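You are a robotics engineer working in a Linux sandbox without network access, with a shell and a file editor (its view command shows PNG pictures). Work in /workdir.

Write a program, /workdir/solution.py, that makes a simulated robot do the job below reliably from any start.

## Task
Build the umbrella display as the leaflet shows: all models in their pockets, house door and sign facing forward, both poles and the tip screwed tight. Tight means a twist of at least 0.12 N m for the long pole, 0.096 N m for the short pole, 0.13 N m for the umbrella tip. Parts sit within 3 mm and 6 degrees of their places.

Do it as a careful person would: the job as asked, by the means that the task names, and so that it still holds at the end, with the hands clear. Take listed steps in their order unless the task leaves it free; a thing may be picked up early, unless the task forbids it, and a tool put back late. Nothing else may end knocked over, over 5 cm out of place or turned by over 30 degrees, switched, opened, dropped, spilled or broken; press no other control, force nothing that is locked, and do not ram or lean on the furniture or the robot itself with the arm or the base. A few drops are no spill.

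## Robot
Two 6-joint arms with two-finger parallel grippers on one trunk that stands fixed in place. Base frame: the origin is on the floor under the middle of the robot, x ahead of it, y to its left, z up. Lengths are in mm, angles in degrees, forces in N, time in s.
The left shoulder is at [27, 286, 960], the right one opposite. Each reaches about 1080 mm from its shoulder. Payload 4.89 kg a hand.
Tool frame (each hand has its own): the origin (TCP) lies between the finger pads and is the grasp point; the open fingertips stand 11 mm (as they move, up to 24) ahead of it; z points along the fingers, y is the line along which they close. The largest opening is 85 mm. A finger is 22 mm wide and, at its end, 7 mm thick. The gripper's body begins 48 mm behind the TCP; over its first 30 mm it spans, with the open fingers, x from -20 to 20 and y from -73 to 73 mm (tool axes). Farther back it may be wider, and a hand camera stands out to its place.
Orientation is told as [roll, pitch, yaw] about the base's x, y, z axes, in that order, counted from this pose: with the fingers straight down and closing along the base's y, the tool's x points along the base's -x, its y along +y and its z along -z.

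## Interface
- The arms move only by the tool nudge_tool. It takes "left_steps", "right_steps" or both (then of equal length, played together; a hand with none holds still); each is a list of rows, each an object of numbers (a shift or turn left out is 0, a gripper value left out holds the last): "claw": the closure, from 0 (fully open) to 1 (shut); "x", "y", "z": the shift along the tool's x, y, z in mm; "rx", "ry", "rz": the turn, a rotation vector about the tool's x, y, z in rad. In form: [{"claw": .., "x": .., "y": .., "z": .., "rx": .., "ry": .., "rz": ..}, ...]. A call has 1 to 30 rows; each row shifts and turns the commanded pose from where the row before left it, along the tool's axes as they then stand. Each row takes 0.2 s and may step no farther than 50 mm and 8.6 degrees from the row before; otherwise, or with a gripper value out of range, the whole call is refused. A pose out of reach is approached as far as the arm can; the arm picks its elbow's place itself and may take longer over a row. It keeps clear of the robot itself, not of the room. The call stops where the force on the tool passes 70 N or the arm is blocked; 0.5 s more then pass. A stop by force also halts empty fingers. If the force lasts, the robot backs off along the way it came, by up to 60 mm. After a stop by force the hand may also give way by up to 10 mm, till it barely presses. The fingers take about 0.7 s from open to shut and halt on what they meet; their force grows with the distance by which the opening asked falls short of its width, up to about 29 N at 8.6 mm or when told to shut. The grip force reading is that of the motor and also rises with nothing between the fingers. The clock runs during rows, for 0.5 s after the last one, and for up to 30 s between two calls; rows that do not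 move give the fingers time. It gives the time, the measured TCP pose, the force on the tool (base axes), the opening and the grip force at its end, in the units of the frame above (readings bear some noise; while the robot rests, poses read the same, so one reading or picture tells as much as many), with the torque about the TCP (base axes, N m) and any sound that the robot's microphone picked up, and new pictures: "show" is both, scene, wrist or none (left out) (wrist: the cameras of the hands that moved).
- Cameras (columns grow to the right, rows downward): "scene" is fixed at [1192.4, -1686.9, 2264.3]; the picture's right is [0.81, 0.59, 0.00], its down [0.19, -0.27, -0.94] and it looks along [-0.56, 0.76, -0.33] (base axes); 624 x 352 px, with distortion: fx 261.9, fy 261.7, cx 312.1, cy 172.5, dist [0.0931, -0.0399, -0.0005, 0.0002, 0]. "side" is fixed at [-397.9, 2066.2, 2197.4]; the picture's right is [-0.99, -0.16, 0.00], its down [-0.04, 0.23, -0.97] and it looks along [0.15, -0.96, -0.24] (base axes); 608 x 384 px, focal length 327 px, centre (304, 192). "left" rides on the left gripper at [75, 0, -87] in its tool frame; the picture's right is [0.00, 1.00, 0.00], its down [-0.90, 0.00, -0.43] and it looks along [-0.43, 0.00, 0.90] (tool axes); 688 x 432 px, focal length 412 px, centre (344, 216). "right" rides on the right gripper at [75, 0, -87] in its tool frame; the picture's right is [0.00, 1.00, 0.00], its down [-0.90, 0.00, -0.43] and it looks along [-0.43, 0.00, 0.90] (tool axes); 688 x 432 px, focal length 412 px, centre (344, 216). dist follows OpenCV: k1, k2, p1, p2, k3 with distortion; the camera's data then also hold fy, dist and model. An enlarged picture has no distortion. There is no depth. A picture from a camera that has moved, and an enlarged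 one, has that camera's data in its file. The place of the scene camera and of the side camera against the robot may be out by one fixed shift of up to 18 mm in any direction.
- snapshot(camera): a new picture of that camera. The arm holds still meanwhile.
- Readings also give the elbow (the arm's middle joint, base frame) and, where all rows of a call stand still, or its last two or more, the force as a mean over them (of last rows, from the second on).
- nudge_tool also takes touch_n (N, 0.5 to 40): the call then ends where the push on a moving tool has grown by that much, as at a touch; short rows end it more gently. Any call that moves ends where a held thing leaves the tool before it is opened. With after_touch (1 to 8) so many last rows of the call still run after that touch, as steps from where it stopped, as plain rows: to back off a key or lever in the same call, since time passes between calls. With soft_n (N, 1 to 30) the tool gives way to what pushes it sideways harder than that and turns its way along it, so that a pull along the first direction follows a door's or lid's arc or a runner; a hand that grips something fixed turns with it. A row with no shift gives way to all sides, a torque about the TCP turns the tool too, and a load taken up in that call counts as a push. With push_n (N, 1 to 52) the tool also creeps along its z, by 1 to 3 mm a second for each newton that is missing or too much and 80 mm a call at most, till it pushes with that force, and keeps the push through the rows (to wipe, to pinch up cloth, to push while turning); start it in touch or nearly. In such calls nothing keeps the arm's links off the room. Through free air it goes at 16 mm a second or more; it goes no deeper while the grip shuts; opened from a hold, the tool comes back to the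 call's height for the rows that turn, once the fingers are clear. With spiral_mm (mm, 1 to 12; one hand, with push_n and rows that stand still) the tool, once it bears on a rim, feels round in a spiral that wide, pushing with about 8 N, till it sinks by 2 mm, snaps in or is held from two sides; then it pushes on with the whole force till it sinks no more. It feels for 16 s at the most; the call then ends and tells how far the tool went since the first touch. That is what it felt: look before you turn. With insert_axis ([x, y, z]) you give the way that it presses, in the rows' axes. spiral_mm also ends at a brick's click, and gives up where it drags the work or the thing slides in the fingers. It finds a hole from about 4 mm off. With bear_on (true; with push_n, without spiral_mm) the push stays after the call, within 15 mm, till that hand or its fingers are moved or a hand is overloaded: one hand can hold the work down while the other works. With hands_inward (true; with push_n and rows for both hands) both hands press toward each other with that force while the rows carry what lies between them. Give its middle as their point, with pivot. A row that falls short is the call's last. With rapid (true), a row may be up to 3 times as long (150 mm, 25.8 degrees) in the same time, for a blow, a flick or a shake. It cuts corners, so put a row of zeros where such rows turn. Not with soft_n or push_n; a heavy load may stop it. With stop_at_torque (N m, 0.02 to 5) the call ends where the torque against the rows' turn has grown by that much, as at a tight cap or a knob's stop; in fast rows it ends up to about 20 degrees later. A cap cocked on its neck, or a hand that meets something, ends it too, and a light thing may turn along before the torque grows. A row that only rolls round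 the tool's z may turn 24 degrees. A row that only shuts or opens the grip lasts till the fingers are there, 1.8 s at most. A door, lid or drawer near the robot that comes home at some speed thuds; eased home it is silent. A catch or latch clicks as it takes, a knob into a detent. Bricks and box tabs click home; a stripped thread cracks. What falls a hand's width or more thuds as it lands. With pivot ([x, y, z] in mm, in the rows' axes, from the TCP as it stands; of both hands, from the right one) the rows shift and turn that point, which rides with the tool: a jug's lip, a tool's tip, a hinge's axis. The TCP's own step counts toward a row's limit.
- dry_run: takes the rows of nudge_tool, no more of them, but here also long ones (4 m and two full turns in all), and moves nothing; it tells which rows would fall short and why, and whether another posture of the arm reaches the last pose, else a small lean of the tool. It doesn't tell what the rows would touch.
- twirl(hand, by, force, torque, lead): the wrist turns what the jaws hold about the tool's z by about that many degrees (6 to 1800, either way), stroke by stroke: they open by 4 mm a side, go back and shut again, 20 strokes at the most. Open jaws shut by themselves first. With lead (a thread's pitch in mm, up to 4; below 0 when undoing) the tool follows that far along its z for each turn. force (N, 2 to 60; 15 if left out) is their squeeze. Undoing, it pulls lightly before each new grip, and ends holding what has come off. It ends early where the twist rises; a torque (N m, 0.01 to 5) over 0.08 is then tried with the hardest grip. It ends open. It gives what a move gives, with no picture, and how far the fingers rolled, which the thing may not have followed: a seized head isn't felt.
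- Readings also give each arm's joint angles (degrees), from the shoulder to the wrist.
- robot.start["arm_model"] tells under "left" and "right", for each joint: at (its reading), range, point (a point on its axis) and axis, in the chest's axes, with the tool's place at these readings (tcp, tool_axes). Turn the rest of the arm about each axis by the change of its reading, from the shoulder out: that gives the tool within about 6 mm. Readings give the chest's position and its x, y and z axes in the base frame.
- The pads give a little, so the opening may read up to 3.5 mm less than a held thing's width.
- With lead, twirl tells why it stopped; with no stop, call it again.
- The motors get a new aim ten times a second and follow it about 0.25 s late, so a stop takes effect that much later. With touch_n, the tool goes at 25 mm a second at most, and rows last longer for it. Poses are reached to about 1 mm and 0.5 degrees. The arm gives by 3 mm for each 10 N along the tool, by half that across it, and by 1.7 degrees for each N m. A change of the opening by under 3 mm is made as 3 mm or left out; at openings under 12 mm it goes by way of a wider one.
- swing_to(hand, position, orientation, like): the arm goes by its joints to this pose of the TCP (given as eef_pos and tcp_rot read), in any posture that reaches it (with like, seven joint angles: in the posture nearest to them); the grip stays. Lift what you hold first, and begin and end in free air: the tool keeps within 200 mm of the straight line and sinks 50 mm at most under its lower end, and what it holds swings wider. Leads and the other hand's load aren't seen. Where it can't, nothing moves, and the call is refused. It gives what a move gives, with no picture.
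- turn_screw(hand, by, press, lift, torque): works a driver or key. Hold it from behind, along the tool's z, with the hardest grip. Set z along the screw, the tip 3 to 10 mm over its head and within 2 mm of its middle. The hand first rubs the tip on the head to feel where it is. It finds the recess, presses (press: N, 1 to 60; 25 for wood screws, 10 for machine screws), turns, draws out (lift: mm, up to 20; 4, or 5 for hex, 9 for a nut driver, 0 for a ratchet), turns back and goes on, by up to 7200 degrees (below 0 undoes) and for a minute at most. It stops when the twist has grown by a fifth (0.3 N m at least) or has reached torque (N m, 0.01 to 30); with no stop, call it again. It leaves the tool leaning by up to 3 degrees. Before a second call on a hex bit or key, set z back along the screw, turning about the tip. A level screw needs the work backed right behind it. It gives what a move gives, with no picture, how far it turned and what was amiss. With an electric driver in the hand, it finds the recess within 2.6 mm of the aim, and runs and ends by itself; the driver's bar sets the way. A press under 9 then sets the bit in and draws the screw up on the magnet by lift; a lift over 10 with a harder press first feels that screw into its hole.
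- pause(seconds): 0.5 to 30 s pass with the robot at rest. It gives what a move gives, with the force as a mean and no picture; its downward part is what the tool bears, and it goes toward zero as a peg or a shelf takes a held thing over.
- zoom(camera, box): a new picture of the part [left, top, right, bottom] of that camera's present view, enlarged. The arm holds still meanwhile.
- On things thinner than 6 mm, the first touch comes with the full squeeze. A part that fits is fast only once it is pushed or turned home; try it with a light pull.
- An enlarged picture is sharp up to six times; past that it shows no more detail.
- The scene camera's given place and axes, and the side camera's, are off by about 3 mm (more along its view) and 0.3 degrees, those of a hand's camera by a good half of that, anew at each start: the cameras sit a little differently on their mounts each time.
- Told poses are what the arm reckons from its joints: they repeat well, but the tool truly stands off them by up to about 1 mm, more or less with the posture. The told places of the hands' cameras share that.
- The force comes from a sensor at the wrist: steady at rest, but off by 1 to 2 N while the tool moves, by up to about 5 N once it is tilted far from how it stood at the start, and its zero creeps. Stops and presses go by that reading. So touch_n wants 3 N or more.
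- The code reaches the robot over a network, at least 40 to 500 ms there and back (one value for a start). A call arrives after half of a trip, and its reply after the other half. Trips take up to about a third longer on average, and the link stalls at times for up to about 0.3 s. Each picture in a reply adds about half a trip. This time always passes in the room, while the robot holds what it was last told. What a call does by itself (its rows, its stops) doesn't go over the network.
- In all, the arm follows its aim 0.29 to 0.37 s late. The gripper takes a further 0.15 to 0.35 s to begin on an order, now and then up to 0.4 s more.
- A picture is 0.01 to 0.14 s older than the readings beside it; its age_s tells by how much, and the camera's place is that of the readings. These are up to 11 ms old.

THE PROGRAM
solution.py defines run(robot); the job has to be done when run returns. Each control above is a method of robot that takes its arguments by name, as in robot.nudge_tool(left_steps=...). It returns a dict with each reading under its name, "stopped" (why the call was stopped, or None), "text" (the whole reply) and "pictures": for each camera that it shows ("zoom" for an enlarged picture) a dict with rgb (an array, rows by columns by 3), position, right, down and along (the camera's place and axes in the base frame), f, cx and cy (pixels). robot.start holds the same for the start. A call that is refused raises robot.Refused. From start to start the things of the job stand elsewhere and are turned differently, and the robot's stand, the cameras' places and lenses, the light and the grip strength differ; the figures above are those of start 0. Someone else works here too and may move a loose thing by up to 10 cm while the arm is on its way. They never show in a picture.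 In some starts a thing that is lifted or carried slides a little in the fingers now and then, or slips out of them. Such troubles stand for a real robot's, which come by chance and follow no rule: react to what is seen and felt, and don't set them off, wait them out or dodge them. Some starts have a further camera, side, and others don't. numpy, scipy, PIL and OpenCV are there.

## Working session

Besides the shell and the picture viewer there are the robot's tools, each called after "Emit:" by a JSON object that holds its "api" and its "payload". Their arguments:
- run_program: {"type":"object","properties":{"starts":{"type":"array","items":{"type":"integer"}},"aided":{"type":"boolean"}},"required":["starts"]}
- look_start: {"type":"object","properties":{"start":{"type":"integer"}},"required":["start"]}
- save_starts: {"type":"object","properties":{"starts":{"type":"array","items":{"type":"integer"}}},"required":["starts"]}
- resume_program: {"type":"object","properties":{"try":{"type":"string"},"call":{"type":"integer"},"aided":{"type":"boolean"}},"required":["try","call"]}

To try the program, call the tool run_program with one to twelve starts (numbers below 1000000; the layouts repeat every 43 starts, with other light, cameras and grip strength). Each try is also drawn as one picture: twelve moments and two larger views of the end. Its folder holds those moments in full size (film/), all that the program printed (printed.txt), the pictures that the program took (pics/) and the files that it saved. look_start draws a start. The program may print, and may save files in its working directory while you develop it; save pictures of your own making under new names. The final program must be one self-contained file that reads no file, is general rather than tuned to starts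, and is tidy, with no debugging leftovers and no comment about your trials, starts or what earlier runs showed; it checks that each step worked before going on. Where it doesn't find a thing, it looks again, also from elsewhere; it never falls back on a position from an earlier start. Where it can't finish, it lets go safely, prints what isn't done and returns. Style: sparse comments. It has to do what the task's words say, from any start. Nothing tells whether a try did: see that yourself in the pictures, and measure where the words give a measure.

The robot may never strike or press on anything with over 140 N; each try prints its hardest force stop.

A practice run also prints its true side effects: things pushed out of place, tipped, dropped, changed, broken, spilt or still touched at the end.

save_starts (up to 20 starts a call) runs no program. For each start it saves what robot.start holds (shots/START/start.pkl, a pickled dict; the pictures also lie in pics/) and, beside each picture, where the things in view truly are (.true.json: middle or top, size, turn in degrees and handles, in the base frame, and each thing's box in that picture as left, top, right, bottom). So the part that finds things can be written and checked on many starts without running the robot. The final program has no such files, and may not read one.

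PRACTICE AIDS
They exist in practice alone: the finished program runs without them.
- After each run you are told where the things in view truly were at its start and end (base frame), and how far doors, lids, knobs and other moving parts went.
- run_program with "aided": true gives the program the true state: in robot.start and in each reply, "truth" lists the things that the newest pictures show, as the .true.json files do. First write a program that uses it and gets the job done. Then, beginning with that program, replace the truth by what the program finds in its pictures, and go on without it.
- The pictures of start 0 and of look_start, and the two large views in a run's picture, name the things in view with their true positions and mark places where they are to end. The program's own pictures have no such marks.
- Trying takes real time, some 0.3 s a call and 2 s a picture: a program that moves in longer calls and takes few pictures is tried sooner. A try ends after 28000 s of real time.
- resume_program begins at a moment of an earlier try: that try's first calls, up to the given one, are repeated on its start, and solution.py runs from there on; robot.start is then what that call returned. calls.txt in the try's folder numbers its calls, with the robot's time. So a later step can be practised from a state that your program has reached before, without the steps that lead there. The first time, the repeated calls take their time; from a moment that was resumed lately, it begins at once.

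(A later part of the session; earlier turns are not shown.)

```bash
cd /workdir && cat src/d_arm.py src/e_plan.py
```

```text
# ---------------------------------------------------------------- arms

UPPER_ARM, FOREARM, SIDE_STEP, WRIST_LINK, HAND_LENGTH = 425.0, 392.2, 133.5, 100.0, 242.0
FELL_SHORT = 'the arm fell short'


class Arm:
    def __init__(self, robot, hand):
        self.robot, self.hand = robot, hand
        self.side = 1 if hand == 'left' else -1
        self.root = np.add(robot.start['chest position'], robot.start['arm_model'][hand]['point'][0])
        self.read(robot.start)
        self.aim = self.at.copy()
        self.lens_fix = np.eye(4)
        self.table_colour, self.calibrated = None, False
        self.load = self.hold = self.hold_view = self.lay = None
        self.grip_width = 0

    def read(self, reply):
        rot = Rotation.from_euler('xyz', reply[self.hand + '_tcp_rot'], degrees=True).as_matrix()
        self.at = pose(reply[self.hand + '_eef_pos'], rot) @ DOWN
        self.width = reply[self.hand + '_grip_width']
        self.force = np.array(reply[self.hand + '_wrist_force'], float)
        return reply

    def joints(self, T, roll_limit=2.9):
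        """Azimuth, shoulder, elbow, wrist pitch, wrist lean and roll for a tool pose; None out of reach."""
        z = T[:3, 2]
        w = T[:3, 3] - HAND_LENGTH * z - self.root
        radius = math.hypot(w[0], w[1])
        if radius < 230:
            return None
        azimuth = math.atan2(w[1], w[0]) + self.side * math.asin(SIDE_STEP / radius)
        out = np.array([math.cos(azimuth), math.sin(azimuth), 0])
        lean = math.asin(np.clip(z[1] * out[0] - z[0] * out[1], -1, 1))
        pitch = math.atan2(-z @ out, -z[2])
        link = out * math.cos(pitch) - UP * math.sin(pitch)
        w = w - WRIST_LINK * link
        far, high = w @ out, w[2]
        c = (far ** 2 + high ** 2 - UPPER_ARM ** 2 - FOREARM ** 2) / (2 * UPPER_ARM * FOREARM)
        if not -0.8 < c < 0.95 or abs(lean) > 1.1 or not -1.75 < pitch < 1.1:
            return None
        elbow = math.acos(c)
        shoulder = math.atan2(far, high) - math.atan2(FOREARM * math.sin(elbow), UPPER_ARM + FOREARM * c)
        roll = math.atan2(-T[:3, 1] @ link, -T[:3, 0] @ link)
        return np.array([azimuth, shoulder, elbow, pitch, lean, roll]) if abs(roll) < roll_limit else None

    def chain(self, q):
        """Frames at the elbow, the two wrist joints and the TCP."""
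        azimuth, shoulder, elbow, pitch, lean, roll = np.degrees(q)
        A = pose(self.root) @ turn('z', azimuth) @ turn('y', shoulder) @ shift(z=UPPER_ARM) @ turn('y', elbow)
        B = A @ shift(0, -self.side * SIDE_STEP, FOREARM) @ turn('y', pitch - shoulder - elbow)
        C = B @ shift(WRIST_LINK) @ turn('x', lean) @ turn('z', roll) @ DOWN
        return A, B, C, C @ shift(z=HAND_LENGTH)

    def links(self, q):
        """Points along the middle of the forearm and the wrist."""
        A, B, C, _ = self.chain(q)
        forearm = apply(A, [(0, 0, FOREARM * k) for k in (0.5, 0.75, 1)])
        return np.vstack([forearm, B[:3, 3], apply(C, [(0, 0, 0), (0, 0, 45)])])

    def arc(self, A, B, step):
        """Poses on the way from A to B by the joints, which never winds the wrist past its stop."""
        qa, qb = self.joints(A, 4), self.joints(B, 4)
        if qa is None or qb is None:
            return None
        probe = [self.chain(qa + (qb - qa) * i / 6)[3] for i in range(7)]
        n = max(1, *(math.ceil(6.3 * max(gap(a, b) / step, angle(a, b) / 7.5)) for a, b in zip(probe, probe[1:])))
        return [self.chain(qa + (qb - qa) * i / n)[3] for i in range(1, n)] + [B]

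    def nudge(self, rows, **options):
        return self.read(self.robot.nudge_tool(**{self.hand + '_steps': rows}, **options))

    def resync(self):
        """Takes up the commanded pose again after a move that ended elsewhere."""
        self.aim = pose(self.at[:3, 3], (self.aim if angle(self.at, self.aim) < 0.8 else self.at)[:3, :3])

    def follow(self, way, rest=1, **options):
        """Runs through the poses; returns why it was stopped, or None."""
        poses = []
        for T in way:
            poses += between(poses[-1] if poses else self.aim, T, 48, 8.4)
        poses += [poses[-1]] * rest
        for i in range(0, len(poses), 30):
            rows, start = [], self.aim
            for T in poses[i:i + 30]:
                rows.append(dict(zip(('x', 'y', 'z', 'rx', 'ry', 'rz'), map(float, untwist(inv(self.aim) @ T)))))
                self.aim = T
            stopped = self.nudge(rows, **options)['stopped']
            if gap(self.at, self.aim) > 5 + gap(start, self.aim) / 60 or angle(self.at, self.aim) > 2.5:
                stopped = stopped or FELL_SHORT
            if stopped or gap(self.at, self.aim) > 2 and gap(start, self.aim) > 20:
                self.resync()
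            if stopped:
                return stopped
        return None

    def line(self, T, step=25, **options):
        return self.follow(between(self.aim, T, step), **options)

    def toward(self, T, step=25, **options):
        """Moves by what still parts the measured pose from T."""
        return self.line(T @ inv(self.at) @ self.aim, step, **options)

    def settle(self, T, point=(0, 0, 0)):
        """Brings a point that rides with the tool as near to its place under T as the arm's coarse steps allow."""
        for tolerance in (0.3, 0.3, 0.4, 0.5, 0.6, 0.7):
            miss, turned = apply(T, point) - apply(self.at, point), angle(self.at, T) > 0.55
            if norm(miss[:2]) < tolerance and abs(miss[2]) < 0.7 and not turned:
                return
            gain = 1 if norm(miss) > 2 else 0.7
            stopped = self.toward(T, 5) if turned else self.line(pose(miss * gain) @ self.aim, 5)
            if stopped:
                raise Trouble(stopped)

    def press(self, force, spiral):
        """Pushes straight down, feeling round for the way in."""
        self.nudge([{}] * 3, push_n=force, spiral_mm=spiral, insert_axis=[float(v) for v in -self.at[2, :3]])
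        self.resync()

    def grip(self, width):
        self.nudge([{'claw': float(np.clip(1 - width / 85, 0, 1))}])


# ---------------------------------------------------------------- planning

Plan = namedtuple('Plan', 'cost arm grip lying pick opening goal')
CROWDING = {12: 0, 7: 0.2, 4: 0.8, 2: 2.5, 1: 5}  # cost of working with that much clearance
HOVER, DRAG = 45, 20


def takes(part, T):
    """Cost, grip, the part's pose and the tool's pose for each way to take the part at T."""
    T = levelled(part, T)
    for grip in part.grips:
        if grip.axis is not None:
            spins = [0, 180]
        elif abs(T[2, 2]) > 0.85:
            spins = range(0, 360, 15)
        else:
            spins = [math.degrees(math.atan2(T[2, 1], T[2, 0])) + a for a in (0, 180)]
        for spin in spins:
            if grip.axis is None:
                lying, across = T, (T @ turn('z', spin))[:3, Y]
                if not part.period:
                    lying = T @ turn('z', spin)
            else:
                lying, across = T, T[:3, grip.axis] * (-1 if spin else 1)
            if abs(across[2]) > 0.4:
                continue
            down = across * across[2] - UP
            square = max((s * T[:3, k] for k in range(3) for s in (1, -1)), key=lambda v: v @ down)
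            down = square if square @ down > 0.9 and abs(square @ across) < 0.01 else down / norm(down)
            frame = pose(apply(T, grip.point), np.column_stack([np.cross(across, down), across, down]))
            for tilt, (rank, depth) in product(range(-60, 61, 15), enumerate(grip.depths)):
                for side in (0, 4, -4, 8, -8) if tilt or abs(T[2, 2]) < 0.85 else (0,):
                    pick = frame @ turn('y', tilt) @ shift(side, 0, depth - fingertip(grip.width))
                    shallow = max(1.5 - depth - 5 * abs(pick[:3, Z] @ T[:3, Z]), 0) * (grip.axis is None)
                    cost = grip.cost + (lean_of(pick) / 30) ** 2 + rank + (side / 5) ** 2 + 5 * shallow
                    yield cost, grip, lying, pick


def fits(part, hold, width):
    """Whether the shut fingers touch the part only with their pads."""
    points = apply(inv(hold), hand_points(round(width) + 3))
    points = points[norm(points - part.model.centre) < part.model.radius + 2]
    return all(((points @ s.normals.T + s.offsets).max(1) > 1).all() for s in part.model.solids)


def elbow_room(arm, room, T, width, opening):
    """The clearance of the hand at T, opened that far and free to shut; 0 if it can't get there from above."""
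    q = arm.joints(T)
    if q is None or arm.joints(shift(z=HOVER) @ T) is None or not room.above(arm.links(q), 60, 62):
        return 0
    return room.clearance(apply(T @ shift(z=fingertip(width) - fingertip(opening)), hand_points(round(opening))))


def strain(q):
    """The cost of a posture of the wrist."""
    return max(q[3], 0) + q[4] ** 2 + abs(q[5]) / 8


def placing(arm, room, part, hold, width, goals, roll=0):
    """The cheapest of the goal poses for a part held like this, with its cost."""
    options, best = [], (math.inf, None)
    for goal in goals:
        T = goal @ inv(hold)
        q = arm.joints(T) if -T[2, 2] > 0.2 else None
        if q is not None and arm.joints(shift(z=part.entry + 30) @ T) is not None:
            options.append(((lean_of(T) / 30) ** 2 + strain(q) + abs(q[5] - roll) / 8, T, goal))
    for cost, T, goal in sorted(options, key=lambda o: o[0]):
        if cost >= best[0]:
            break
        cost += CROWDING.get(elbow_room(arm, room, T, width, min(width + 6, 85)), math.inf)
        if cost < best[0]:
            best = cost, goal
    return best


def plan_move(arms, room, part, T, goals):
    """The cheapest way for one hand to take the part at T and set it down at one of the goals."""
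    best, fitting, placings = None, {}, {}
    for cost, grip, lying, pick in sorted(takes(part, T), key=lambda t: t[0]):
        if best and cost >= best.cost:
            break
        hold = inv(pick) @ lying
        key = (hold.round(2) + 0.0).tobytes()
        for arm in arms:
            q = arm.joints(pick)
            if q is not None and key not in fitting:
                fitting[key] = fits(part, hold, grip.width)
            if q is None or not fitting[key]:
                continue
            if (arm, key) not in placings:
                placings[arm, key] = placing(arm, room, part, hold, grip.width, goals)
            total = cost + placings[arm, key][0] + strain(q) + 1.5 * (arm.side < 0)
            for play in (7, 4, 2):
                if total + CROWDING[play] >= (best.cost if best else math.inf):
                    break
                opening = min(grip.width + 2 * play + 1, 85)
                clear = min(elbow_room(arm, room, pick, grip.width, opening), play + 5 * (play == 7))
                if clear and (not best or total + CROWDING[clear] < best.cost):
                    best = Plan(total + CROWDING[clear], arm, grip, lying, pick, opening, placings[arm, key][1])
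    return best


def plan_drag(arms, room, part):
    """An arm, its pose with the shut fingertips on the part, and a shift that draws the part into the open."""
    points, spot = apply(part.pose, part.skin), apply(part.pose, part.anchor)
    spot[2] = points[norm(points[:, :2] - spot[:2]) < 9, 2].max()
    free = cv2.distanceTransform((room.heights[1] < points[:, 2].min() + 4).astype(np.uint8), cv2.DIST_L2, 5)

    def openness(course):
        way = [points + turn('z', course)[:3, X] * DRAG * k for k in (0.3, 0.6, 1)]
        return np.sqrt(np.minimum(free[map_cells(np.vstack(way))], 40)).mean()

    for course in sorted(range(0, 360, 15), key=openness)[:-7:-1]:
        move = pose(turn('z', course)[:3, X] * DRAG)
        for ahead, roll, arm in product((0, 3), (0, 180, 90, 270), arms):
            T = pose(spot) @ turn('z', course) @ shift(ahead, 0, fingertip(0)) @ turn('z', roll) @ DOWN
            if elbow_room(arm, room, T, 0, 0) and elbow_room(arm, room, move @ T, 0, 0):
                return arm, T, move
    raise Trouble('no hand can take the %s' % part.name)


def route(arm, room, goal):
    """Poses that take the hand and its load to the goal, as low as is safely clear; None if there are none."""
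    points = hand_points(round(min(arm.width, 85)))[::3]
    if arm.load:
        points = np.vstack([points, apply(arm.hold, arm.load.skin)])

    def raised(T, level):
        T = shift(z=max(level - T[2, 3], 0)) @ T
        inward = (arm.root - T[:3, 3]) * (1, 1, 0)
        nearer = (pose(inward / norm(inward) * d) @ T for d in range(0, 150, 10))
        return next((U for U in nearer if arm.joints(U, 4) is not None), T)

    def clear(T):
        q = arm.joints(T, 4)
        return q is not None and room.above(apply(T, points), 25, 18) and room.above(arm.links(q), 60, 75)

    lowest = min(arm.aim[2, 3], goal[2, 3])
    for level in np.arange(lowest if arm.load else max(lowest, TABLE + 125), 1250, 10 if arm.load else 20):
        A, B = raised(arm.aim, level), raised(goal, level)
        arc = arm.arc(A, B, 32 if arm.load else 46)
        if arc and clear(A) and all(map(clear, arc)):
            up, down = between(arm.aim, A, 25), between(B, goal, 20)
            return up * (gap(arm.aim, A) > 0.1) + arc + down * (gap(B, goal) > 0.1)
    return None


def vantages(arm, room, centre, stand_off, leans=(0, 20, 40)):
    """Lean and pose for each way in which the arm can look at the point."""
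    outward = math.degrees(math.atan2(*(centre - arm.root)[1::-1]))
    for lean, yaw in product(leans, range(-150, 151, 15)):
        T = pose(centre) @ turn('z', outward) @ turn('y', -lean) @ turn('z', yaw) @ DOWN @ shift(22, 0, -stand_off)
        q = arm.joints(T)
        if q is not None and room.above(apply(T, hand_points(85)[::3]), 25, 20) and room.above(arm.links(q), 60, 80):
            yield lean, T


def diverse(options, count):
    """That many poses out of the vantages, as unlike each other as can be."""
    chosen = [T for _, T in options[:1]]

    def novelty(option):
        lean, T = option
        return min(angle(T, U) + 2 * abs(lean - lean_of(U)) for U in chosen) - lean

    while 0 < len(chosen) < count:
        chosen.append(max(options, key=novelty)[1])
    return chosen
```

```bash
cd /workdir && cat src/f_job.py
```

```text
# ---------------------------------------------------------------- the job

LENS = np.array([75.0, 0, -87])
TIGHT = 0.16  # N m, above what any of the threads needs
ATTEMPTS = 16
PECKS = [(0, 0), (1.3, 0), (-1.3, 0), (0.6, 1.2), (-0.6, -1.2), (-0.6, 1.2), (0.6, -1.2),
         (2.6, 0), (-2.6, 0), (0, 2.3), (0, -2.3), (4, 0), (-4, 0)]  # mm along and across the line of sight


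class Job:
    def __init__(self, robot):
        self.robot = robot
        self.arms = self.left, self.right = Arm(robot, 'left'), Arm(robot, 'right')
        self.base, self.board = make_base(), make_board()
        self.models, self.umbrella = make_models(), make_umbrella()
        self.parts = self.models + self.umbrella
        self.base.fixed = True
        self.leaflet, self.neighbour = make_surroundings()
        self.kit = [self.base, self.board, *self.parts]
        self.things = [*self.kit, self.leaflet, self.neighbour]
        self.clutter = np.zeros(MAP_SIZE, bool)
        self.table_top = self.current = self.seen_from_above = None
        self.rooms, self.misses = {}, 0

    def scene(self, *without):
        loads = [(arm.load.model, arm.at @ arm.hold) for arm in self.arms if arm.load and arm.load not in without]
        return [(t.model, t.pose) for t in self.things if t.pose is not None and t not in without] + loads

    def room(self, *without):
        placed = [t for t in self.things if t.pose is not None and t not in without]
        key = tuple((t.name, t.pose.round(2).tobytes()) for t in placed)
        if key not in self.rooms:
            self.rooms = {key: Room([(t.model, t.pose) for t in placed], self.clutter)}
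        return self.rooms[key]

    # ---- moving

    def travel(self, arm, goal):
        way = route(arm, self.room(), goal)
        if way is None:
            raise Trouble('no clear way for the %s hand' % arm.hand)
        stopped = arm.follow(way)
        if stopped:
            raise Trouble(stopped)

    def park(self, arm):
        home = shift(400, 620 * arm.side, 1100) @ turn('z', 25 * arm.side) @ DOWN
        if gap(arm.at, home) > 10:
            self.travel(arm, home)

    def go(self, arm, goal):
        self.park(self.right if arm is self.left else self.left)
        self.travel(arm, goal)

    def rise(self, arm, height=HOVER):
        reachable = [h for h in (height, height * 0.7, height * 0.4) if arm.joints(shift(z=h) @ arm.aim, 4) is not None]
        stopped = arm.line(shift(z=max(reachable, default=20)) @ arm.aim, 10)
        if stopped not in (None, FELL_SHORT):
            raise Trouble(stopped)

    def let_go(self, arm):
        part = arm.load
        part.pose, arm.load = arm.at @ arm.hold, None
        arm.grip(arm.grip_width + 6)
        self.rise(arm)

    # ---- looking

    def snap(self, arm):
        return View(self.robot.snapshot(camera=arm.hand)['pictures'][arm.hand], arm)

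    def look(self, arm, part=None):
        """A new view; things other than the part that it shows to have moved are found again."""
        view = self.snap(arm)
        self.track_base(view)
        for thing in [self.board, *self.parts]:
            if thing is part or thing.fixed or thing.pose is None:
                continue
            others = self.scene(thing)
            score, shown = agreement([view], thing.model, thing.pose, others)
            if shown > 0.6 and score < 0.15:
                score, T = search(thing, [view], others, self.hints(thing))
                if score > GOOD + 0.1:
                    thing.pose = T
        return view

    def hints(self, thing):
        poses = [] if thing.pose is None else [thing.pose]
        if thing is self.current:
            poses += self.seats(thing)[:1]
        if thing.pegged and self.board.pose is not None:
            poses += [self.board.pose @ shift(x, 0, 10) for x in (-PEG_STEP, 0, PEG_STEP)]
        return poses

    def move_base(self, T):
        move = T @ inv(self.base.pose)
        for thing in self.things:
            if thing.fixed:
                thing.pose = twist(untwist(move @ thing.pose))

    def level_base(self, T):
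        self.move_base(shift(*T[:2, 3], TABLE) @ turn('z', heading(T)))

    def fit_base(self, views, reaches=(4, 2, 1, 0.6), arm=None):
        """Fits the base and the stack on its stud to the views; returns how well each view bears that out."""
        stack = [t for t in self.things if t.fixed and (t is self.base or t.stacked)]
        self.level_base(self.base.pose)
        spread = (5, 5, 0.3, 0.1, 0.1, 3) if arm else (4, 4, 0.7, 0.2, 0.2, 3)
        own = [(t.model, t.pose) for t in stack]
        self.move_base(align(views, own, self.scene(*stack), self.base.pose, spread, reaches, arm) @ self.base.pose)
        seen = [[agreement([view], t.model, t.pose, self.scene(t)) for t in stack if t.wide] for view in views]
        return [max((score for score, shown in row if shown > 0.2), default=None) for row in seen]

    def track_base(self, view):
        """Follows the base, which stands loose, as far as the view shows it."""
        before = self.base.pose
        score, = self.fit_base([view])
        if score is not None and score < 0.3:
            found, T = search(self.base, [view], self.scene(*[t for t in self.things if t.fixed]))
            if found > 0.3:
                self.level_base(T)
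                score, = self.fit_base([view])
        if score is None or score < 0.3:
            self.move_base(before)
        if score is not None and score < 0.15:
            raise BaseLost('the base is not where it was')

    def sweep(self, round_):
        """Views of the whole work top; later rounds look from other sides."""
        views = []
        stations = (320, 480, 640, 800) if round_ == 0 else (780, 620, 460)
        for x, (arm, y) in product(stations, ((self.left, 280), (self.right, -110))):
            yaw = (0, 100, -100)[round_ % 3]
            self.travel(arm, shift(x, y + 60 * arm.side * (round_ > 0), 1080) @ turn('z', yaw) @ DOWN)
            views.append(self.snap(arm))
        return views

    def calibrate(self, arm):
        """Finds how the camera truly sits on the hand, from views all round the base."""
        for _ in range(3):
            options = list(vantages(arm, self.room(), self.base.pose[:3, 3] + (0, 0, BASE_TOP), 180, (0, 15, 30, 45)))
            views = []
            for T in sorted(diverse(options, 6), key=lambda T: arm.joints(T)[5]):
                self.go(arm, T)
                views.append(self.snap(arm))
            before = arm.lens_fix
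            scores = [s or 0 for s in self.fit_base(views, (8, 4, 2, 1, 0.6, 0.6), arm)]
            if len(scores) > 2 and min(scores) > 0.12 and np.median(scores) > 0.35:
                arm.calibrated = True
                return views
            arm.lens_fix = before
            self.find_base()
        raise Trouble('the camera could not be calibrated')

    def find_base(self):
        others = self.scene(*[t for t in self.things if t.fixed])
        views = []
        for round_ in range(3):
            views += self.sweep(round_)
            for arm in self.arms:
                if arm.table_colour is None:
                    arm.table_colour = np.median([v.rgb[:300:4, ::4] for v in views if v.arm is arm], axis=(0, 1, 2))
            score, T = search(self.base, views, others)
            if score > 0.25:
                if self.base.pose is None:
                    self.base.pose = T
                self.level_base(T)
                return views
        raise Trouble('the base was not found')

    def survey(self):
        views = self.find_base()
        own = [(self.base.model, self.base.pose)]
        for arm in self.arms:
            its_views = [v for v in views if v.arm is arm]
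            align(its_views, own, [], self.base.pose, (1, 1, 0.1, 0.1, 0.1, 0.3), (8, 4, 2, 1), arm)
        self.leaflet.pose = find_leaflet(views, self.base.pose, self.scene())
        self.neighbour.pose = self.base.pose
        for thing in sorted([self.board, *self.parts], key=lambda t: -t.model.radius):
            self.find(thing, views, 0.3)
        self.clutter, self.rooms = find_clutter(views, self.scene()), {}
        corners = np.vstack([apply(t.pose, t.model.corners) for t in self.kit if t.pose is not None])
        self.table_top = cv2.convexHull((corners[:, 1::-1] - MAP_ORIGIN[::-1]).astype(np.int32))
        self.calibrate(self.left)

    def find(self, thing, views, least):
        """Searches the views for the thing; its pose is taken over if it scores more than least."""
        others = self.scene(thing)

        def best(fallen):
            score, T = search(thing, views, others, self.hints(thing), fallen)
            if T is None:
                return score, T
            free, U = refine(thing, T, views, others, LEANING)
            return (free, U) if free > score + (angle(T, U) / 100 - 0.02 if len(views) == 2 else 0.1) else (score, T)

        results = [best(False)]
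        if len(thing.rests) > 1 and (results[0][0] < 0.65 or thing.model.radius < 20):
            results.append(best(True))
        score, T = max(results, key=lambda r: r[0])
        if score > least:
            thing.pose = T
        return score

    def view_of(self, part, stand_off, earlier):
        """Takes a view of the part from the best side that the earlier views have not used."""
        centre = apply(part.pose, part.model.centre)
        targets = apply(part.pose, part.skin[::max(len(part.skin) // 50, 1)])
        others, options = self.scene(part), []
        for arm in self.arms:
            for lean, T in vantages(arm, self.room(), centre, stand_off):
                eye = apply(T, LENS)
                distances = norm(targets - eye)
                hidden = (cast(eye, (targets - eye) / distances[:, None], others)[0] < distances - 1).mean()
                cost = lean / 15 + 6 * hidden + angle(T, arm.at) / 200 + gap(T, arm.at) / 600 + 1.5 * (arm.side < 0)
                cost += sum(max(0, 3 - norm(eye - v.lens[:3, 3]) / 50) for v in earlier)
                if part.two_faced:
                    cost -= 6 * min(abs((centre - eye) @ part.pose[:3, Y]) / norm(centre - eye), 0.55)
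                options.append((cost, arm, T))
        if not options:
            if stand_off > 350:
                raise Trouble('no camera gets a view of the %s' % part.name)
            return self.view_of(part, stand_off + 50, earlier)
        _, arm, T = min(options, key=lambda o: o[0])
        self.go(arm, T)
        if arm.width < 80:
            arm.grip(85)
        return self.look(arm, part)

    def inspect(self, part):
        """Looks till two near views agree on the part's pose, wherever it has got to."""
        near = 75 + part.model.radius * 0.8
        for round_ in range(4):
            views, seen, misses = [], [], 0
            while part.pose is not None and len(views) < 8 and misses < 4:
                stand_off, before = 260 if misses == 2 else near, part.pose
                views.append(self.view_of(part, stand_off, views[-3:]))
                pair = [*seen[-1:], views[-1]]
                if seen and self.find(part, pair, GOOD) > GOOD and self.sure(part, pair):
                    return pair
                if self.find(part, views[-1:], 0.35) <= 0.35:
                    misses += 1
                elif gap(before, part.pose) > 60 or stand_off > near:
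                    seen, misses = [], 0
                else:
                    seen.append(views[-1])
            part.pose = None
            if round_ < 3:
                self.find(part, self.sweep(round_), 0.3)
        raise Trouble('the %s was not found' % part.name)

    def sure(self, part, views):
        others = self.scene(part)
        if min(agreement([view], part.model, part.pose, others)[0] for view in views) < 0.33:
            return False
        return not part.two_faced or facing(part, part.pose, views, others) > 35

    def fit_hold(self, arm, view, move, spread, reaches):
        """Agreement and hold that fit the view, from the present hold moved about the pads; z is up."""
        part, across = arm.load, view.tool[:3, Y]
        ahead = np.cross(across, UP) / norm(np.cross(across, UP))
        pads = apply(view.tool, (0, 0, fingertip(arm.width) - 8))
        frame = pose(pads, np.column_stack([ahead, across, np.cross(ahead, across)]))
        others, start = self.scene(part), frame @ move @ inv(frame) @ view.tool @ arm.hold
        T = align([view], [(part.model, start)], others, frame, spread, reaches) @ start
        if not part.period:
            T = T @ turn('z', -heading(inv(start) @ T))
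        return agreement([view], part.model, T, others)[0], inv(view.tool) @ T

    def check_hold(self, arm):
        """Measures the load anew: sideways always, as the fingers have play, else if it has slid.
        Returns the new view, or None if the load is not to be made out in it."""
        part, view = arm.load, self.look(arm)
        if abs(arm.width - arm.grip_width) > 3:
            raise Trouble('the %s has slipped from its grip' % part.name)

        def best(moves, spread, reaches):
            trials = [self.fit_hold(arm, view, move, spread, reaches) for move in moves]
            return max(trials, key=lambda t: t[0] - gap(t[1], arm.hold) / 100 - angle(t[1], arm.hold) / 100)

        still = stayed(arm.hold_view, view, part.model, arm.hold) > 0.6
        before = agreement([view], part.model, view.tool @ arm.hold, self.scene(part))[0]
        score, hold = best([shift(y=y) for y in (0, 1.3, -1.3)], (0.03, 1, 0.03, 0.4, 0.03, 0.03), (2, 1.2, 0.6, 0.6))
        if score > before - 0.03:
            arm.hold, before = hold, score
        if not still:
            moves = [shift(z=z) @ turn('y', a) for z, a in product((0, -4, -8, 4), (0, -7, 7))]
            score, hold = best(moves, (0.12, 0.4, 3, 0.5, 2, 5), (4, 2, 1, 0.6, 0.6))
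            if score > max(before + 0.1 + angle(hold, arm.hold) / 100, 0.4):
                arm.hold, arm.hold_view = hold, view
            elif before < 0.08:
                return None
        return view

    def stud_shift(self, view, sight):
        """How far the topmost stud stands beside its reckoned place. A level view can't tell how far off it is."""
        move = np.eye(4)
        for pole in [part for part in self.parts if part.fixed and part.torque][-1:]:
            spread = (0.5, 0.5, 0.1, 0.01, 0.01, 0.01)
            move = align([view], [(pole.model, pole.pose)], self.scene(pole), pole.pose, spread, (1.2, 0.8, 0.6))
        drift = (self.seen_from_above - self.base.pose)[:3, 3]
        return pose(sight * (drift @ sight)) @ move if view.lens[2, 2] > -0.6 and norm(drift) < 7 else move

    # ---- handling

    def seats(self, part):
        """The poses in which the part may be let go on the base; a thread holds it above its seat."""
        seat = self.base.pose @ part.seat @ shift(z=THREAD_RUN if part.torque else 0)
        return [seat @ turn('z', yaw + part.lead) for yaw in range(0, 360, part.period or 10)]
< truncated lines 312-343 >
... < 70] = np.inf
        return goals

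    def plan_stopover(self, part):
        """A move to where the part can be taken better: upright if possible, else one turn nearer to that."""
        room, upright = self.room(part), self.stopovers(part, part.rests[:1] + part.rocks, 2)
        plan = part.name != 'tip' and plan_move(self.arms, room, part, part.pose, upright)
        goals = self.stopovers(part, part.rests[1:], 1)
        while not plan and goals:
            plan = plan_move(self.arms, room, part, part.pose, goals)
            if plan is None:
                break
            if not any(plan_move(self.arms, room, part, plan.goal, onward) for onward in (self.seats(part), upright)):
                goals, plan = [G for G in goals if G is not plan.goal], None
        return plan

    def choose(self, part):
        """The next move for the part, if there is one, and whether it leads straight to its place."""
        plan = plan_move(self.arms, self.room(part), part, part.pose, self.seats(part))
        if plan and plan.cost < (6 if part.rocks else 12):
            return plan, True
        detour = self.plan_stopover(part)
        if plan and not (detour and detour.cost + 3 <= plan.cost):
            return plan, True
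        return detour, False

    def transfer(self, part):
        plan, direct = self.choose(part)
        if plan is None or self.misses >= 3:
            self.misses = 0
            self.drag(part)
        elif direct and not plan.arm.calibrated:
            self.calibrate(plan.arm)
        else:
            self.misses += 1
            self.take(part, plan)
            self.misses = 0
            if direct:
                self.insert(plan.arm, part)
            else:
                self.set_down(plan.arm, [plan.goal])

    def drag(self, part):
        """Draws a part that the fingers can't get round away from its neighbours."""
        arm, T, move = plan_drag(self.arms, self.room(part), part)
        self.go(arm, shift(z=HOVER) @ T)
        arm.grip(0)
        if not arm.toward(shift(z=6) @ T, 4, touch_n=5) and self.lower(arm, 12):
            arm.line(move @ arm.aim, 2, push_n=5)
            arm.resync()
        self.rise(arm)

    def follow_up(self, part, pick, views):
        """The pick pose put right by new views of the part."""
        score, T = refine(part, part.pose, views, self.scene(part), (3, 3, 0.4, 0.5, 0.5, 4))
        if score < 0.3 or gap(T, part.pose) > 6:
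            raise Trouble('the %s has moved' % part.name)
        move = T @ inv(part.pose)
        centre = apply(part.pose, part.model.centre)
        part.pose = T
        return pose(apply(move, centre)) @ turn('z', heading(move)) @ pose(-centre) @ pick

    def take(self, part, plan):
        arm, pick, part.pose = plan.arm, plan.pick, plan.lying
        ideal = inv(pick) @ part.pose
        top = apply(part.pose, part.model.corners)[:, 2].max()
        height = max(top + 8 - (pick @ shift(z=fingertip(plan.grip.width)))[2, 3], 30)
        self.go(arm, shift(z=min(height, HOVER)) @ pick)
        arm.grip(plan.opening)
        pick = self.follow_up(part, pick, [self.look(arm, part)])
        arm.toward(shift(z=arm.at[2, 3] - pick[2, 3]) @ pick, 5)
        if arm.toward(pick, 4, touch_n=6):
            if arm.at[2, 3] - pick[2, 3] > 2:
                raise Trouble('the fingers met something on the way to the %s' % part.name)
            pick = shift(z=arm.at[2, 3] + 1 - pick[2, 3]) @ pick
        view = self.look(arm, part)
        better = self.follow_up(part, pick, [view])
        arm.settle(shift(*(better - pick)[:2, 3]) @ pick)
        arm.grip(0)
        if not -4.5 < arm.width - plan.grip.width < 3:
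            arm.grip(plan.opening)
            raise Trouble('the fingers did not shut on the %s as they should' % part.name)
        slip = untwist(inv(arm.at) @ levelled(part, part.pose) @ inv(ideal)) * (1, 0, 1, 0, 1, 0)
        arm.load, arm.hold, arm.grip_width, part.pose = part, twist(slip) @ ideal, arm.width, None
        arm.lay, arm.hold_view = pose(rot=plan.lying[:3, :3]), self.snap(arm)
        arm.hold = self.fit_hold(arm, arm.hold_view, np.eye(4), (1, 0.8, 0.12, 0.2, 0.3, 1), (2.5, 1.5, 0.8, 0.6))[1]
        self.rise(arm, 30)

    def lower(self, arm, depth, force=4, step=1.2):
        """Lowers the hand by that much or to a touch; returns whether it touched."""
        return arm.line(shift(z=-depth) @ arm.aim, step, touch_n=force)

    def ease(self, arm, free):
        """Gives way to what pushes on the hand, but for a light bearing."""
        for _ in range(4):
            push = arm.force - free
            push[2] = max(push[2] - 2, 0)
            if norm(push) < 2:
                return
            arm.line(pose(push * (0.17, 0.17, 0.22)) @ arm.aim, 1)

    def is_caught(self, arm, free):
        """Whether the load is held from both sides, as by a stud in its bore."""
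        middle, pushes = arm.aim, []
        for side in (1, -1):
            arm.line(middle @ shift(y=2 * side), 1, rest=3)
            pushes.append((free - arm.force) @ middle[:3, Y] * side)
        arm.line(middle, 1)
        return min(pushes) > 1 and sum(pushes) > 3.5

    def bring(self, arm, goals, height):
        """Brings the load over the best of the goals and measures it there; returns that goal's index."""
        part = arm.load
        for _ in range(3):
            roll = arm.joints(arm.aim, 4)
            options = goals()
            goal = placing(arm, self.room(), part, arm.hold, arm.grip_width, options, 0 if roll is None else roll[5])[1]
            if goal is None:
                raise Trouble('the %s can not be set down as it is held' % part.name)
            index = next(i for i, G in enumerate(options) if G is goal)
            over = shift(z=height) @ goal @ inv(arm.hold)
            self.go(arm, self.beside(arm, over) if part.wide and height > 40 else over)
            self.check_hold(arm)
            now = shift(z=height) @ goals()[index] @ inv(arm.hold)
            if gap(now, over) < 5 and angle(now, over) < 3:
                if gap(arm.at, now) > 20:
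                    self.travel(arm, now)
                return index
        raise Trouble('the %s keeps moving' % part.name)

    def beside(self, arm, T):
        """A pose near T from which the camera sees the base past a wide load."""
        options = [T @ shift(y=side) for side in (150, -150)]
        options = [U for U in options if arm.joints(U) is not None and route(arm, self.room(), U)
                   and self.room().above(apply(U @ arm.hold, arm.load.skin), 25, 10)]
        return min(options, key=lambda U: gap(U, arm.at), default=T)

    def set_down(self, arm, goals):
        goal = goals[self.bring(arm, lambda: goals, 25)]
        free = arm.force
        if not arm.toward(shift(z=5) @ goal @ inv(arm.hold), 4, touch_n=5):
            self.lower(arm, 12)
        self.ease(arm, free)
        self.let_go(arm)

    def insert(self, arm, part):
        """Sets the load into its place, feeling along the line of sight, where one camera is least sure."""
        index = self.bring(arm, lambda: self.seats(part), part.entry + 22)

        def over(height):
            return shift(z=height) @ self.seats(part)[index] @ inv(arm.hold)

        arm.toward(over(part.entry + 20), 5)
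        sight = (apply(over(0), arm.hold[:3, 3]) - apply(over(0), LENS)) * (1, 1, 0)
        sight /= norm(sight)
        for along, across in PECKS:
            aside = pose(sight * along + np.cross(UP, sight) * across)
            if arm.toward(aside @ over(part.entry + 7), 3, touch_n=5):
                raise Trouble('the %s met something above its place' % part.name)
            view = self.check_hold(arm)
            if view is None:
                raise Trouble('the %s is not seen in the hand' % part.name)
            if part.torque:
                aside = aside @ self.stud_shift(view, sight)
            arm.settle(aside @ over(part.entry + 3), arm.hold[:3, 3])
            free = arm.force
            if self.sink(arm, part, lambda: arm.at[2, 3] - over(0)[2, 3], free):
                self.ease(arm, free)
                if part.stacked and part.period:
                    self.true_up(arm, self.seats(part)[index])
                self.let_go(arm)
                return
            arm.line(shift(z=over(part.entry + 6)[2, 3] - arm.at[2, 3]) @ arm.aim, 3)
        raise Trouble('the %s does not go in' % part.name)

    def sink(self, arm, part, short, free):
        """Lowers the load from just above its place; returns whether it went in."""
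        if part.torque:
            self.lower(arm, short() + 5, 3, 0.5)
            self.ease(arm, free)
            return self.is_caught(arm, free)
        self.lower(arm, short() + 6)
        if short() > 2:
            self.lower(arm, short() + 4, 9)
            self.ease(arm, free)
        if 2 < short() < part.entry - 4:
            arm.press(8, 2)
            self.ease(arm, free)
        return short() < 2 or part.entry - short() > 7

    def true_up(self, arm, goal):
        """Turns the load about its stud to face as the goal does."""
        self.check_hold(arm)
        T = arm.at @ arm.hold
        error = heading(inv(T) @ goal)
        if abs(error) > 1.2:
            arm.toward(T @ turn('z', error) @ inv(arm.hold))

    def screw(self, part):
        """Takes hold of a part that stands on its thread, from straight above, and tightens it."""
        grip, room = part.grips[0], self.room(part)
        above = max(self.offset(part, part.pose)[1], 0)
        reach = shift(z=above - THREAD_RUN + grip.point[2] - grip.depths[0] + fingertip(grip.width)) @ DOWN
        for arm in self.arms:
            goal = placing(arm, room, part, inv(reach), grip.width + 6, self.seats(part))[1]
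            if goal is not None:
                break
        else:
            raise Trouble('no hand reaches over the %s' % part.name)
        spot = inv(self.base.pose) @ goal @ reach
        self.go(arm, shift(z=HOVER) @ goal @ reach)
        arm.grip(grip.width + 14)
        self.look(arm, part)
        arm.toward(shift(z=HOVER - 2) @ self.base.pose @ spot, 5)
        if arm.toward(self.base.pose @ spot, 4, touch_n=5):
            raise Trouble('the fingers met something beside the %s' % part.name)
        arm.settle(self.base.pose @ spot)
        arm.grip(0)
        if abs(arm.width - grip.width) > 4:
            arm.grip(grip.width + 14)
            raise Trouble('the fingers did not find the %s' % part.name)
        self.turn_home(arm, part)

    def turn_home(self, arm, part):
        for _ in range(2):
            reply = arm.read(self.robot.twirl(hand=arm.hand, by=1020, force=15, torque=part.torque, lead=PITCH))
            arm.aim = arm.at.copy()
            why = reply['stopped'] or ''
            reached = re.search(r'about ([\d.]+) N m', why)
            part.tight = 'torque asked for' in why or bool(reached and float(reached[1]) >= TIGHT)
            if why:
                break
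        part.pose = self.base.pose @ part.seat
        arm.grip(part.grips[0].width + 14)
        self.rise(arm)

    def recover(self):
        """Gets the hands free and clear after a trouble."""
        for arm in self.arms:
            arm.resync()
            if arm.load and arm.width < arm.grip_width - 8:
                part, arm.load = arm.load, None
                part.pose = arm.at @ arm.hold
                if gap(part.pose, self.seats(part)[0]) > 15:
                    part.pose = shift(*part.pose[:2, 3], support(part.pose[:3, 3], self.scene(part)))
            if arm.at[2, 3] < 1000:
                self.rise(arm)
            if arm.load:
                arm.grip_width = arm.width
                self.set_down(arm, self.stopovers(arm.load, arm.load.rests + [arm.load.on_table(arm.lay)], 2))

    def advance(self, part):
        """Looks at the part and takes the next step that it needs."""
        views = self.inspect(part)
        if self.is_home(part) and (part.tight or not part.torque):
            self.fit_base(views)
            part.fixed, self.seen_from_above = True, self.base.pose
            if part.stacked:
                seat = self.base.pose @ part.seat
                part.pose = seat @ turn('z', heading(inv(seat) @ part.pose))
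        elif self.is_on_thread(part):
            self.screw(part)
        else:
            part.tight = False
            self.transfer(part)

    def install(self, part):
        self.current, trouble, patience = part, None, ATTEMPTS
        while patience > 0 and not part.fixed:
            patience -= 1
            try:
                if trouble:
                    self.recover()
                if isinstance(trouble, BaseLost):
                    self.find_base()
                trouble = None
                self.advance(part)
            except (Trouble, self.robot.Refused) as why:
                print('%s: %s' % (part.name, why))
                trouble = why
                patience -= 5 * (part.pose is None and not any(arm.load for arm in self.arms))
        if trouble:
            self.recover()
        return part.fixed

    def review(self, parts):
        """Looks at the display from three sides; a part not seen in its place no longer counts as done."""
        views = []
        for _ in range(3):
            views.append(self.view_of(self.base, 200, views))
        for part in parts:
            if part.fixed:
                others = self.scene(part)
                score, shown = agreement(views, part.model, part.pose, others)
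                better, T = refine(part, part.pose, views, others)
                beside, _, _, spin = self.offset(part, T)
                in_place = beside < 3 and min(spin, 180 - spin) < 6 if better > GOOD else score > 0.2
                part.fixed = in_place or shown < 0.5

    def build(self):
        """The leaflet's steps in order; the models are checked once more before the canopy covers them."""
        self.survey()
        *stem, canopy, tip = self.umbrella
        for round_ in range(2):
            for part in self.models + stem:
                if not self.install(part) and part.stacked:
                    return
            if round_ == 0:
                self.review(self.models)
        if self.install(canopy) and self.install(tip):
            self.review(self.parts)

    def empty_hands(self):
        for arm in self.arms:
            if arm.load:
                arm.resync()
                self.lower(arm, 300, step=5)
                self.let_go(arm)

    def retire(self):
        for arm in self.arms:
            self.park(arm)


def run(robot):
    job = Job(robot)
    for step in (job.build, job.recover, job.empty_hands, job.retire):
        try:
            step()
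        except Exception as why:
            print('Stopped:', why)
    missing = [part.name for part in job.parts if not part.fixed]
    print('Not done: ' + ', '.join(missing) if missing else 'The display is built.')
```

```bash
cd /workdir && sed -n 305,347p src/f_job.py; cat dev/ed.py dev/debug.py dev/x_drop.py dev/t_lost.py; cat brief.sh show.sh; ls runs | tail -30
```

```text
    # ---- handling

    def seats(self, part):
        """The poses in which the part may be let go on the base; a thread holds it above its seat."""
        seat = self.base.pose @ part.seat @ shift(z=THREAD_RUN if part.torque else 0)
        return [seat @ turn('z', yaw + part.lead) for yaw in range(0, 360, part.period or 10)]

    def offset(self, part, T):
        """How far T is beside and above the part's seat, how far it leans and how far it is turned."""
        E = inv(self.base.pose @ part.seat) @ T
        spin = (heading(E) + part.period / 2) % part.period - part.period / 2 if part.period else 0
        return norm(E[:2, 3]), E[2, 3], math.degrees(math.acos(min(E[2, 2], 1))), abs(spin)

    def is_home(self, part):
        beside, above, lean, spin = self.offset(part, part.pose)
        return beside < 2.3 and -3 < above < 2 and lean < 4 and spin < 5.5

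    def is_on_thread(self, part):
        beside, above, lean, _ = self.offset(part, part.pose)
        return part.torque and beside < 2.5 and -2 < above < THREAD_RUN + 2.2 and lean < 12

    def stopovers(self, part, rests, count):
        """Poses on free table, handy for both arms."""
        free = np.zeros(MAP_SIZE, np.uint8)
        cv2.fillConvexPoly(free, self.table_top, 1)
        room = cv2.distanceTransform((self.room(part).heights[1] <= TABLE).astype(np.uint8), cv2.DIST_L2, 5)
        reach = norm(part.model.corners - part.model.centre).max()
        x, y = np.mgrid[:MAP_SIZE[0], :MAP_SIZE[1]] + MAP_ORIGIN[:, None, None]
        cost = np.hypot(x - 520, y - 60) / 8 + np.maximum(reach + 55 - room, 0)
        cost[(cv2.distanceTransform(free, cv2.DIST_L2, 5) < 0.6 * reach + 5) | (room < reach + 6)] = np.inf
        goals = []
        for _ in range(count):
            cell = np.unravel_index(cost.argmin(), cost.shape)
            if np.isfinite(cost[cell]):
                for rest, yaw in product(rests, range(0, 360, 30)):
                    middle = apply(rest, part.model.centre)
                    goals.append(shift(x[cell], y[cell], TABLE) @ turn('z', yaw) @ shift(-middle[0], -middle[1]) @ rest)
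                cost[np.hypot(x - x[cell], y - y[cell]) < 70] = np.inf
        return goals

    def plan_stopover(self, part):
        """A move to where the part can be taken better: upright if possible, else one turn nearer to that."""
def sub(path, old, new):
    s=open('/workdir/src/'+path).read(); assert s.count(old)==1, (s.count(old), path, old[:70]); open('/workdir/src/'+path,'w').write(s.replace(old,new))
def cut(path, a, b, new):
    s=open('/workdir/src/'+path).read(); assert s.count(a)==1,(s.count(a),a); i=s.index(a); j=s.index(b,i+1) if b else len(s); open('/workdir/src/'+path,'w').write(s[:i]+new+s[j:])


# ================= DEBUG (dev builds only)
import time as _time, pickle as _pickle, os as _os
np.set_printoptions(precision=2, suppress=True, linewidth=200)
_D = dict(n=0, truth={}, job=None, clock=0, calls=0)
_NAME = {'base': 'display base', 'house': 'display house', 'boat': 'display boat', 'sign': 'display sign', 'car': 'display car', 'canopy': 'umbrella canopy', 'tip': 'umbrella tip'}
_print = print
def print(*a):
    if str(a[0]).startswith('Stopped'): import traceback; a = (*a, traceback.format_exc())
    if _D.get('replay') or str(a[0]).startswith(('Not done', 'The display', 'Stopped')): _print(*a)
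    if not _D.get('replay'):
        with open('log.txt', 'a') as f: _print(*a, file=f)
def _p(*a): print('[%3d]' % _D['calls'], *a)
def _tw(T): return np.r_[T[:3, 3], np.degrees(untwist(T)[3:])].round(2)
def _err(t):
    x = _D['truth'].get(_NAME.get(t.name, t.name))
    if not x or t.pose is None: return ''
    return 'err %s yaw %.0f tilt %.0f/%s' % ((apply(t.pose, t.model.centre) - x['centre']).round(1), (heading(t.pose) - x['yaw'] + t.period / 2) % t.period - t.period / 2 if t.period else 0, lean_of(t.pose), x['tilt'])
def _rec(k, kw, out):
    if _D.get('replay'): return
    o = dict(out); o['pictures'] = {c: {a: b for a, b in p.items() if a != 'rgb'} for c, p in out.get('pictures', {}).items()}
    with open('replies.pkl', 'ab') as f: _pickle.dump((k, kw, o), f)
class _Robot:
    def __init__(s, r): s.r = r; s.start = r.start; s.Refused = r.Refused
    def __getattr__(s, k):
        def f(**kw):
            out = getattr(s.r, k)(**kw); _D['calls'] += 1; _D['clock'] = out.get('clock', _D['clock'])
            for t in out.get('truth', []): _D['truth'][t['name']] = t
            _rec(k, kw, out)
            if k == 'twirl' or 'push_n' in kw: _p('   ', k, {a: b for a, b in kw.items() if 'steps' not in a and a != 'insert_axis'}, 'TIGHT' if 'torque asked' in out['text'] else '', [(a, out[a]) for a in out if 'rolled' in a or 'went' in a], out.get('left_eef_pos'))
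            elif out.get('stopped') and 'as much as was asked' not in out['stopped']: _p('    stopped:', out['stopped'][:150], out.get('left_eef_pos'), out.get('left_wrist_force'))
            for a in out:
                if 'sound' in a or 'heard' in a: _p('    sound', out[a])
            return out
        return f
def _wrap(cls, name, after=None, before=None):
    f = getattr(cls, name)
    def g(self, *a, **k):
        if before: before(self, *a, **k)
        r = f(self, *a, **k)
        if after: after(self, r, *a, **k)
        return r
    setattr(cls, name, g)
def _overlay(job, view, *a):
    _D['job'] = job; _D['view'] = view
    im = view.rgb[:, :, ::-1].copy(); sc = job.scene()
    for i, own in enumerate(sc):
        if own[0] in (job.leaflet.model, job.neighbour.model): continue
        p = outline(view, [own], sc[:i] + sc[i + 1:])[0]
        if len(p): im[view.index(view.project(p))] = (255, 0, 255)
    cv2.imwrite('o%03d.jpg' % _D['calls'], im[::-1, ::-1])
_wrap(Job, 'look', lambda j, v, *a: _overlay(j, v))
_wrap(Job, 'survey', lambda j, r: _p('survey', [(t.name, _err(t) if t.pose is not None else None) for t in j.kit if t.pose is None or norm(apply(t.pose, t.model.centre) - _D['truth'].get(_NAME.get(t.name, t.name), dict(centre=apply(t.pose, t.model.centre)))['centre']) > 8]))
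_wrap(Job, 'calibrate', lambda j, r, arm: _p('calibrated', arm.hand, _tw(arm.lens_fix), _tw(j.base.pose)))
_wrap(Job, 'find', lambda j, r, t, v, least: j.table_top is not None and _p('  find%d' % len(v), '%.2f' % r, v[-1].arm.hand[0], None if t.pose is None else t.pose[:3, 3].round(1), 'off', None if t.pose is None else np.round(j.offset(t, t.pose), 1), _err(t)))
_wrap(Job, 'take', lambda j, r, p, pl, *a: _p('  took', p.name, 'width', pl.arm.width), lambda j, p, pl, *a: _p('  plan', p.name, pl.arm.hand, 'cost %.1f' % pl.cost, 'grip', pl.grip.axis, pl.grip.width, 'open', pl.opening, 'lean %.0f/%.0f' % (lean_of(pl.pick), lean_of(pl.goal @ inv(pl.lying) @ pl.pick)), 'goal', pl.goal[:3, 3]))
def _hold(j, r, arm):
    v = _D['view']; _overlay(j, v); x = _D['truth'].get(_NAME.get(arm.load.name, arm.load.name))
    err = apply(inv(v.tool), [apply(v.tool @ arm.hold, arm.load.model.centre), x['centre']]) if x else np.zeros((2, 3))
    _p('  hold', 'stayed %.2f' % stayed(_D['ref'], v, arm.load.model, _D['hold']), 'same %.1f' % (arm.hold - _D['hold'])[1, 3] if arm.hold_view is _D['ref'] else _tw(arm.hold @ inv(_D['hold']))[3:].round(1).tolist() + [round(gap(arm.hold, _D['hold']), 1)], 'q %.2f' % agreement([v], arm.load.model, v.tool @ arm.hold, j.scene(arm.load))[0], 'est-true', (err[0] - err[1]).round(1), 'tilt %.0f/%s' % (lean_of(v.tool @ arm.hold), x and x['tilt']), 'off', _tw(inv(j.base.pose @ arm.load.seat) @ arm.at @ arm.hold)[:3].round(1))
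    _D['holds'].append((_D['refcall'] if _D['ref'] is _D.get('ref0') else _D['refcall'], _D['calls'], arm.load.name, _D['hold'], arm.hold, [(t.name, t.pose) for t in j.things if t.pose is not None]))
    if arm.hold_view is not _D['ref']: _D['refcall'] = _D['calls']
    if not _D.get('replay'): _pickle.dump(_D['holds'], open('holds.pkl', 'wb'))
_D['holds'] = []
_wrap(Job, 'check_hold', _hold, lambda j, arm: _D.update(hold=arm.hold, ref=arm.hold_view))
_wrap(Job, 'fit_hold', lambda j, r, arm, view, *a: view is arm.hold_view and _D.update(refcall=_D['calls']))
_wrap(Job, 'install', lambda j, r, p: _p('INSTALLED' if r else 'FAILED', p.name, 'cpu %.0f' % _time.process_time()), lambda j, p: _p('==', p.name))
_wrap(Job, 'drag', None, lambda j, p: _p('  DRAG', p.name))
_wrap(Job, 'sink', lambda j, r, arm, part, short, free: _p('  sink', 'in' if r else 'MISS', '%.1f' % short()))
_run = run
def run(robot):
    for t in robot.start.get('truth', []): _D['truth'][t['name']] = t
    _rec('start', {}, robot.start)
    _run(_Robot(robot))


# practice only: let go of each part once on its way, to exercise the recovery
_drops = {}
_travel = Job.travel
def _drop_travel(self, arm, goal):
    part = arm.load
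    if not part or part.name in _drops or part.name not in _DROP or gap(arm.at, goal) < 60:
        return _travel(self, arm, goal)
    way = route(arm, self.room(), goal)
    if way is None:
        return _travel(self, arm, goal)
    poses = []
    for T in way:
        poses += between(poses[-1] if poses else arm.aim, T, 48, 8.4)
    rng = np.random.default_rng(int(abs(arm.at[:3, 3]).sum() * 100))
    near = [i for i, T in enumerate(poses) if norm((T @ arm.hold)[:2, 3] - self.base.pose[:2, 3]) < 100 and i > 0]
    if not near:
        return _travel(self, arm, goal)
    _drops[part.name] = 1
    k = int(rng.choice(near))
    if k > 4:
        arm.follow(poses[:k - 3])
    rows = []
    for i in range(k - 3 if k > 4 else 0, min(k + 2, len(poses))):
        row = dict(zip(('x', 'y', 'z', 'rx', 'ry', 'rz'), map(float, untwist(inv(arm.aim) @ poses[i]))))
        if i >= k - 1:
            row['claw'] = float(np.clip(1 - (arm.grip_width + 12) / 85, 0, 1))
        rows.append(row); arm.aim = poses[i]
    arm.nudge(rows + [{}] * 2)
    _p('  DROP', part.name, 'at', _tw(inv(self.base.pose) @ arm.at @ arm.hold)[:3])
    arm.grip_width = arm.width + 20
    raise Trouble('dropped on purpose')
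Job.travel = _drop_travel
_DROP = ('house', 'boat', 'sign', 'car', 'foot ring', 'long pole', 'short pole', 'canopy', 'tip')
# t_lost.py run part calls... : search for the part in these views, with the scene as truth/holds give it
exec(open('dev/views.py').read())
def scene_at(R, call):
    J = Job(R.fake); holds = pickle.load(open(R.run + '/holds.pkl', 'rb'))
    later = [h for h in holds if h[1] >= call] or holds[-1:]
    for n, T in later[0][5]:
        next(t for t in J.things if t.name == n).pose = T
    return J
if __name__ == '__main__':
    R = Run('runs/' + sys.argv[1]); name = sys.argv[2]
    for c in map(int, sys.argv[3:]):
        if R.rec[c][0] != 'snapshot': continue
        J = scene_at(R, c); p = next(t for t in J.parts if t.name == name); v = R.view(c); x = v.truth.get(NAME.get(name, name))
        if not x: continue
        p.pose = None; t0 = time.time(); s = J.find(p, [v], 0)
        print(c, v.arm.hand, '%.2f' % s, None if p.pose is None else (apply(p.pose, p.model.centre) - x['centre']).round(1), None if p.pose is None else p.pose[2, :3].round(2), '%.1fs' % (time.time() - t0))
#!/bin/bash
# only the unusual lines of runs
for r in "$@"; do echo "#### $r"; ./show.sh $r | grep -v 'sink in\|find[12] 0.[5-9].* l \|hold stayed \(0.[6-9]\|1\).* same\|took\|INSTALLED\| short -\| short [01]\.\|review\|== \|calibrated left\|survey \[\]\|twirl\|wiggle \[[2-9].* [2-9]\|plan .* left cost [01]\.\|short 9.[0-9]\|short 1[89]\|spiral_mm.*-1[08]\.\|display is built' | cut -c1-150; done
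#!/bin/bash
f=$1/log.txt; [ -f $f ] || f=$1/printed.txt
grep -v 'changed by as much' $f | sed -e 's/  */ /g' -e 's/\[ /[/g' -e 's/ \]/]/g' -e 's/ [0-9]*s\]/]/' -e "s/'hand': //; s/'force': 15, //; s/, 'lead': 1.25//; s/the \(left\|right\) tool went since the first touch/went/; s/nudge_tool {'push_n': 8, /{/" | cut -c1-200
025_start46
025_start47
025_start48
025_start49
025_start50
025_start51
026_start52
026_start53
026_start54
026_start55
026_start56
026_start57
026_start58
026_start59
026_start60
026_start61
026_start62
026_start63
027_start86
027_start87
027_start88
027_start89
027_start90
027_start91
027_start92
027_start93
027_start94
027_start95
027_start96
027_start97
```

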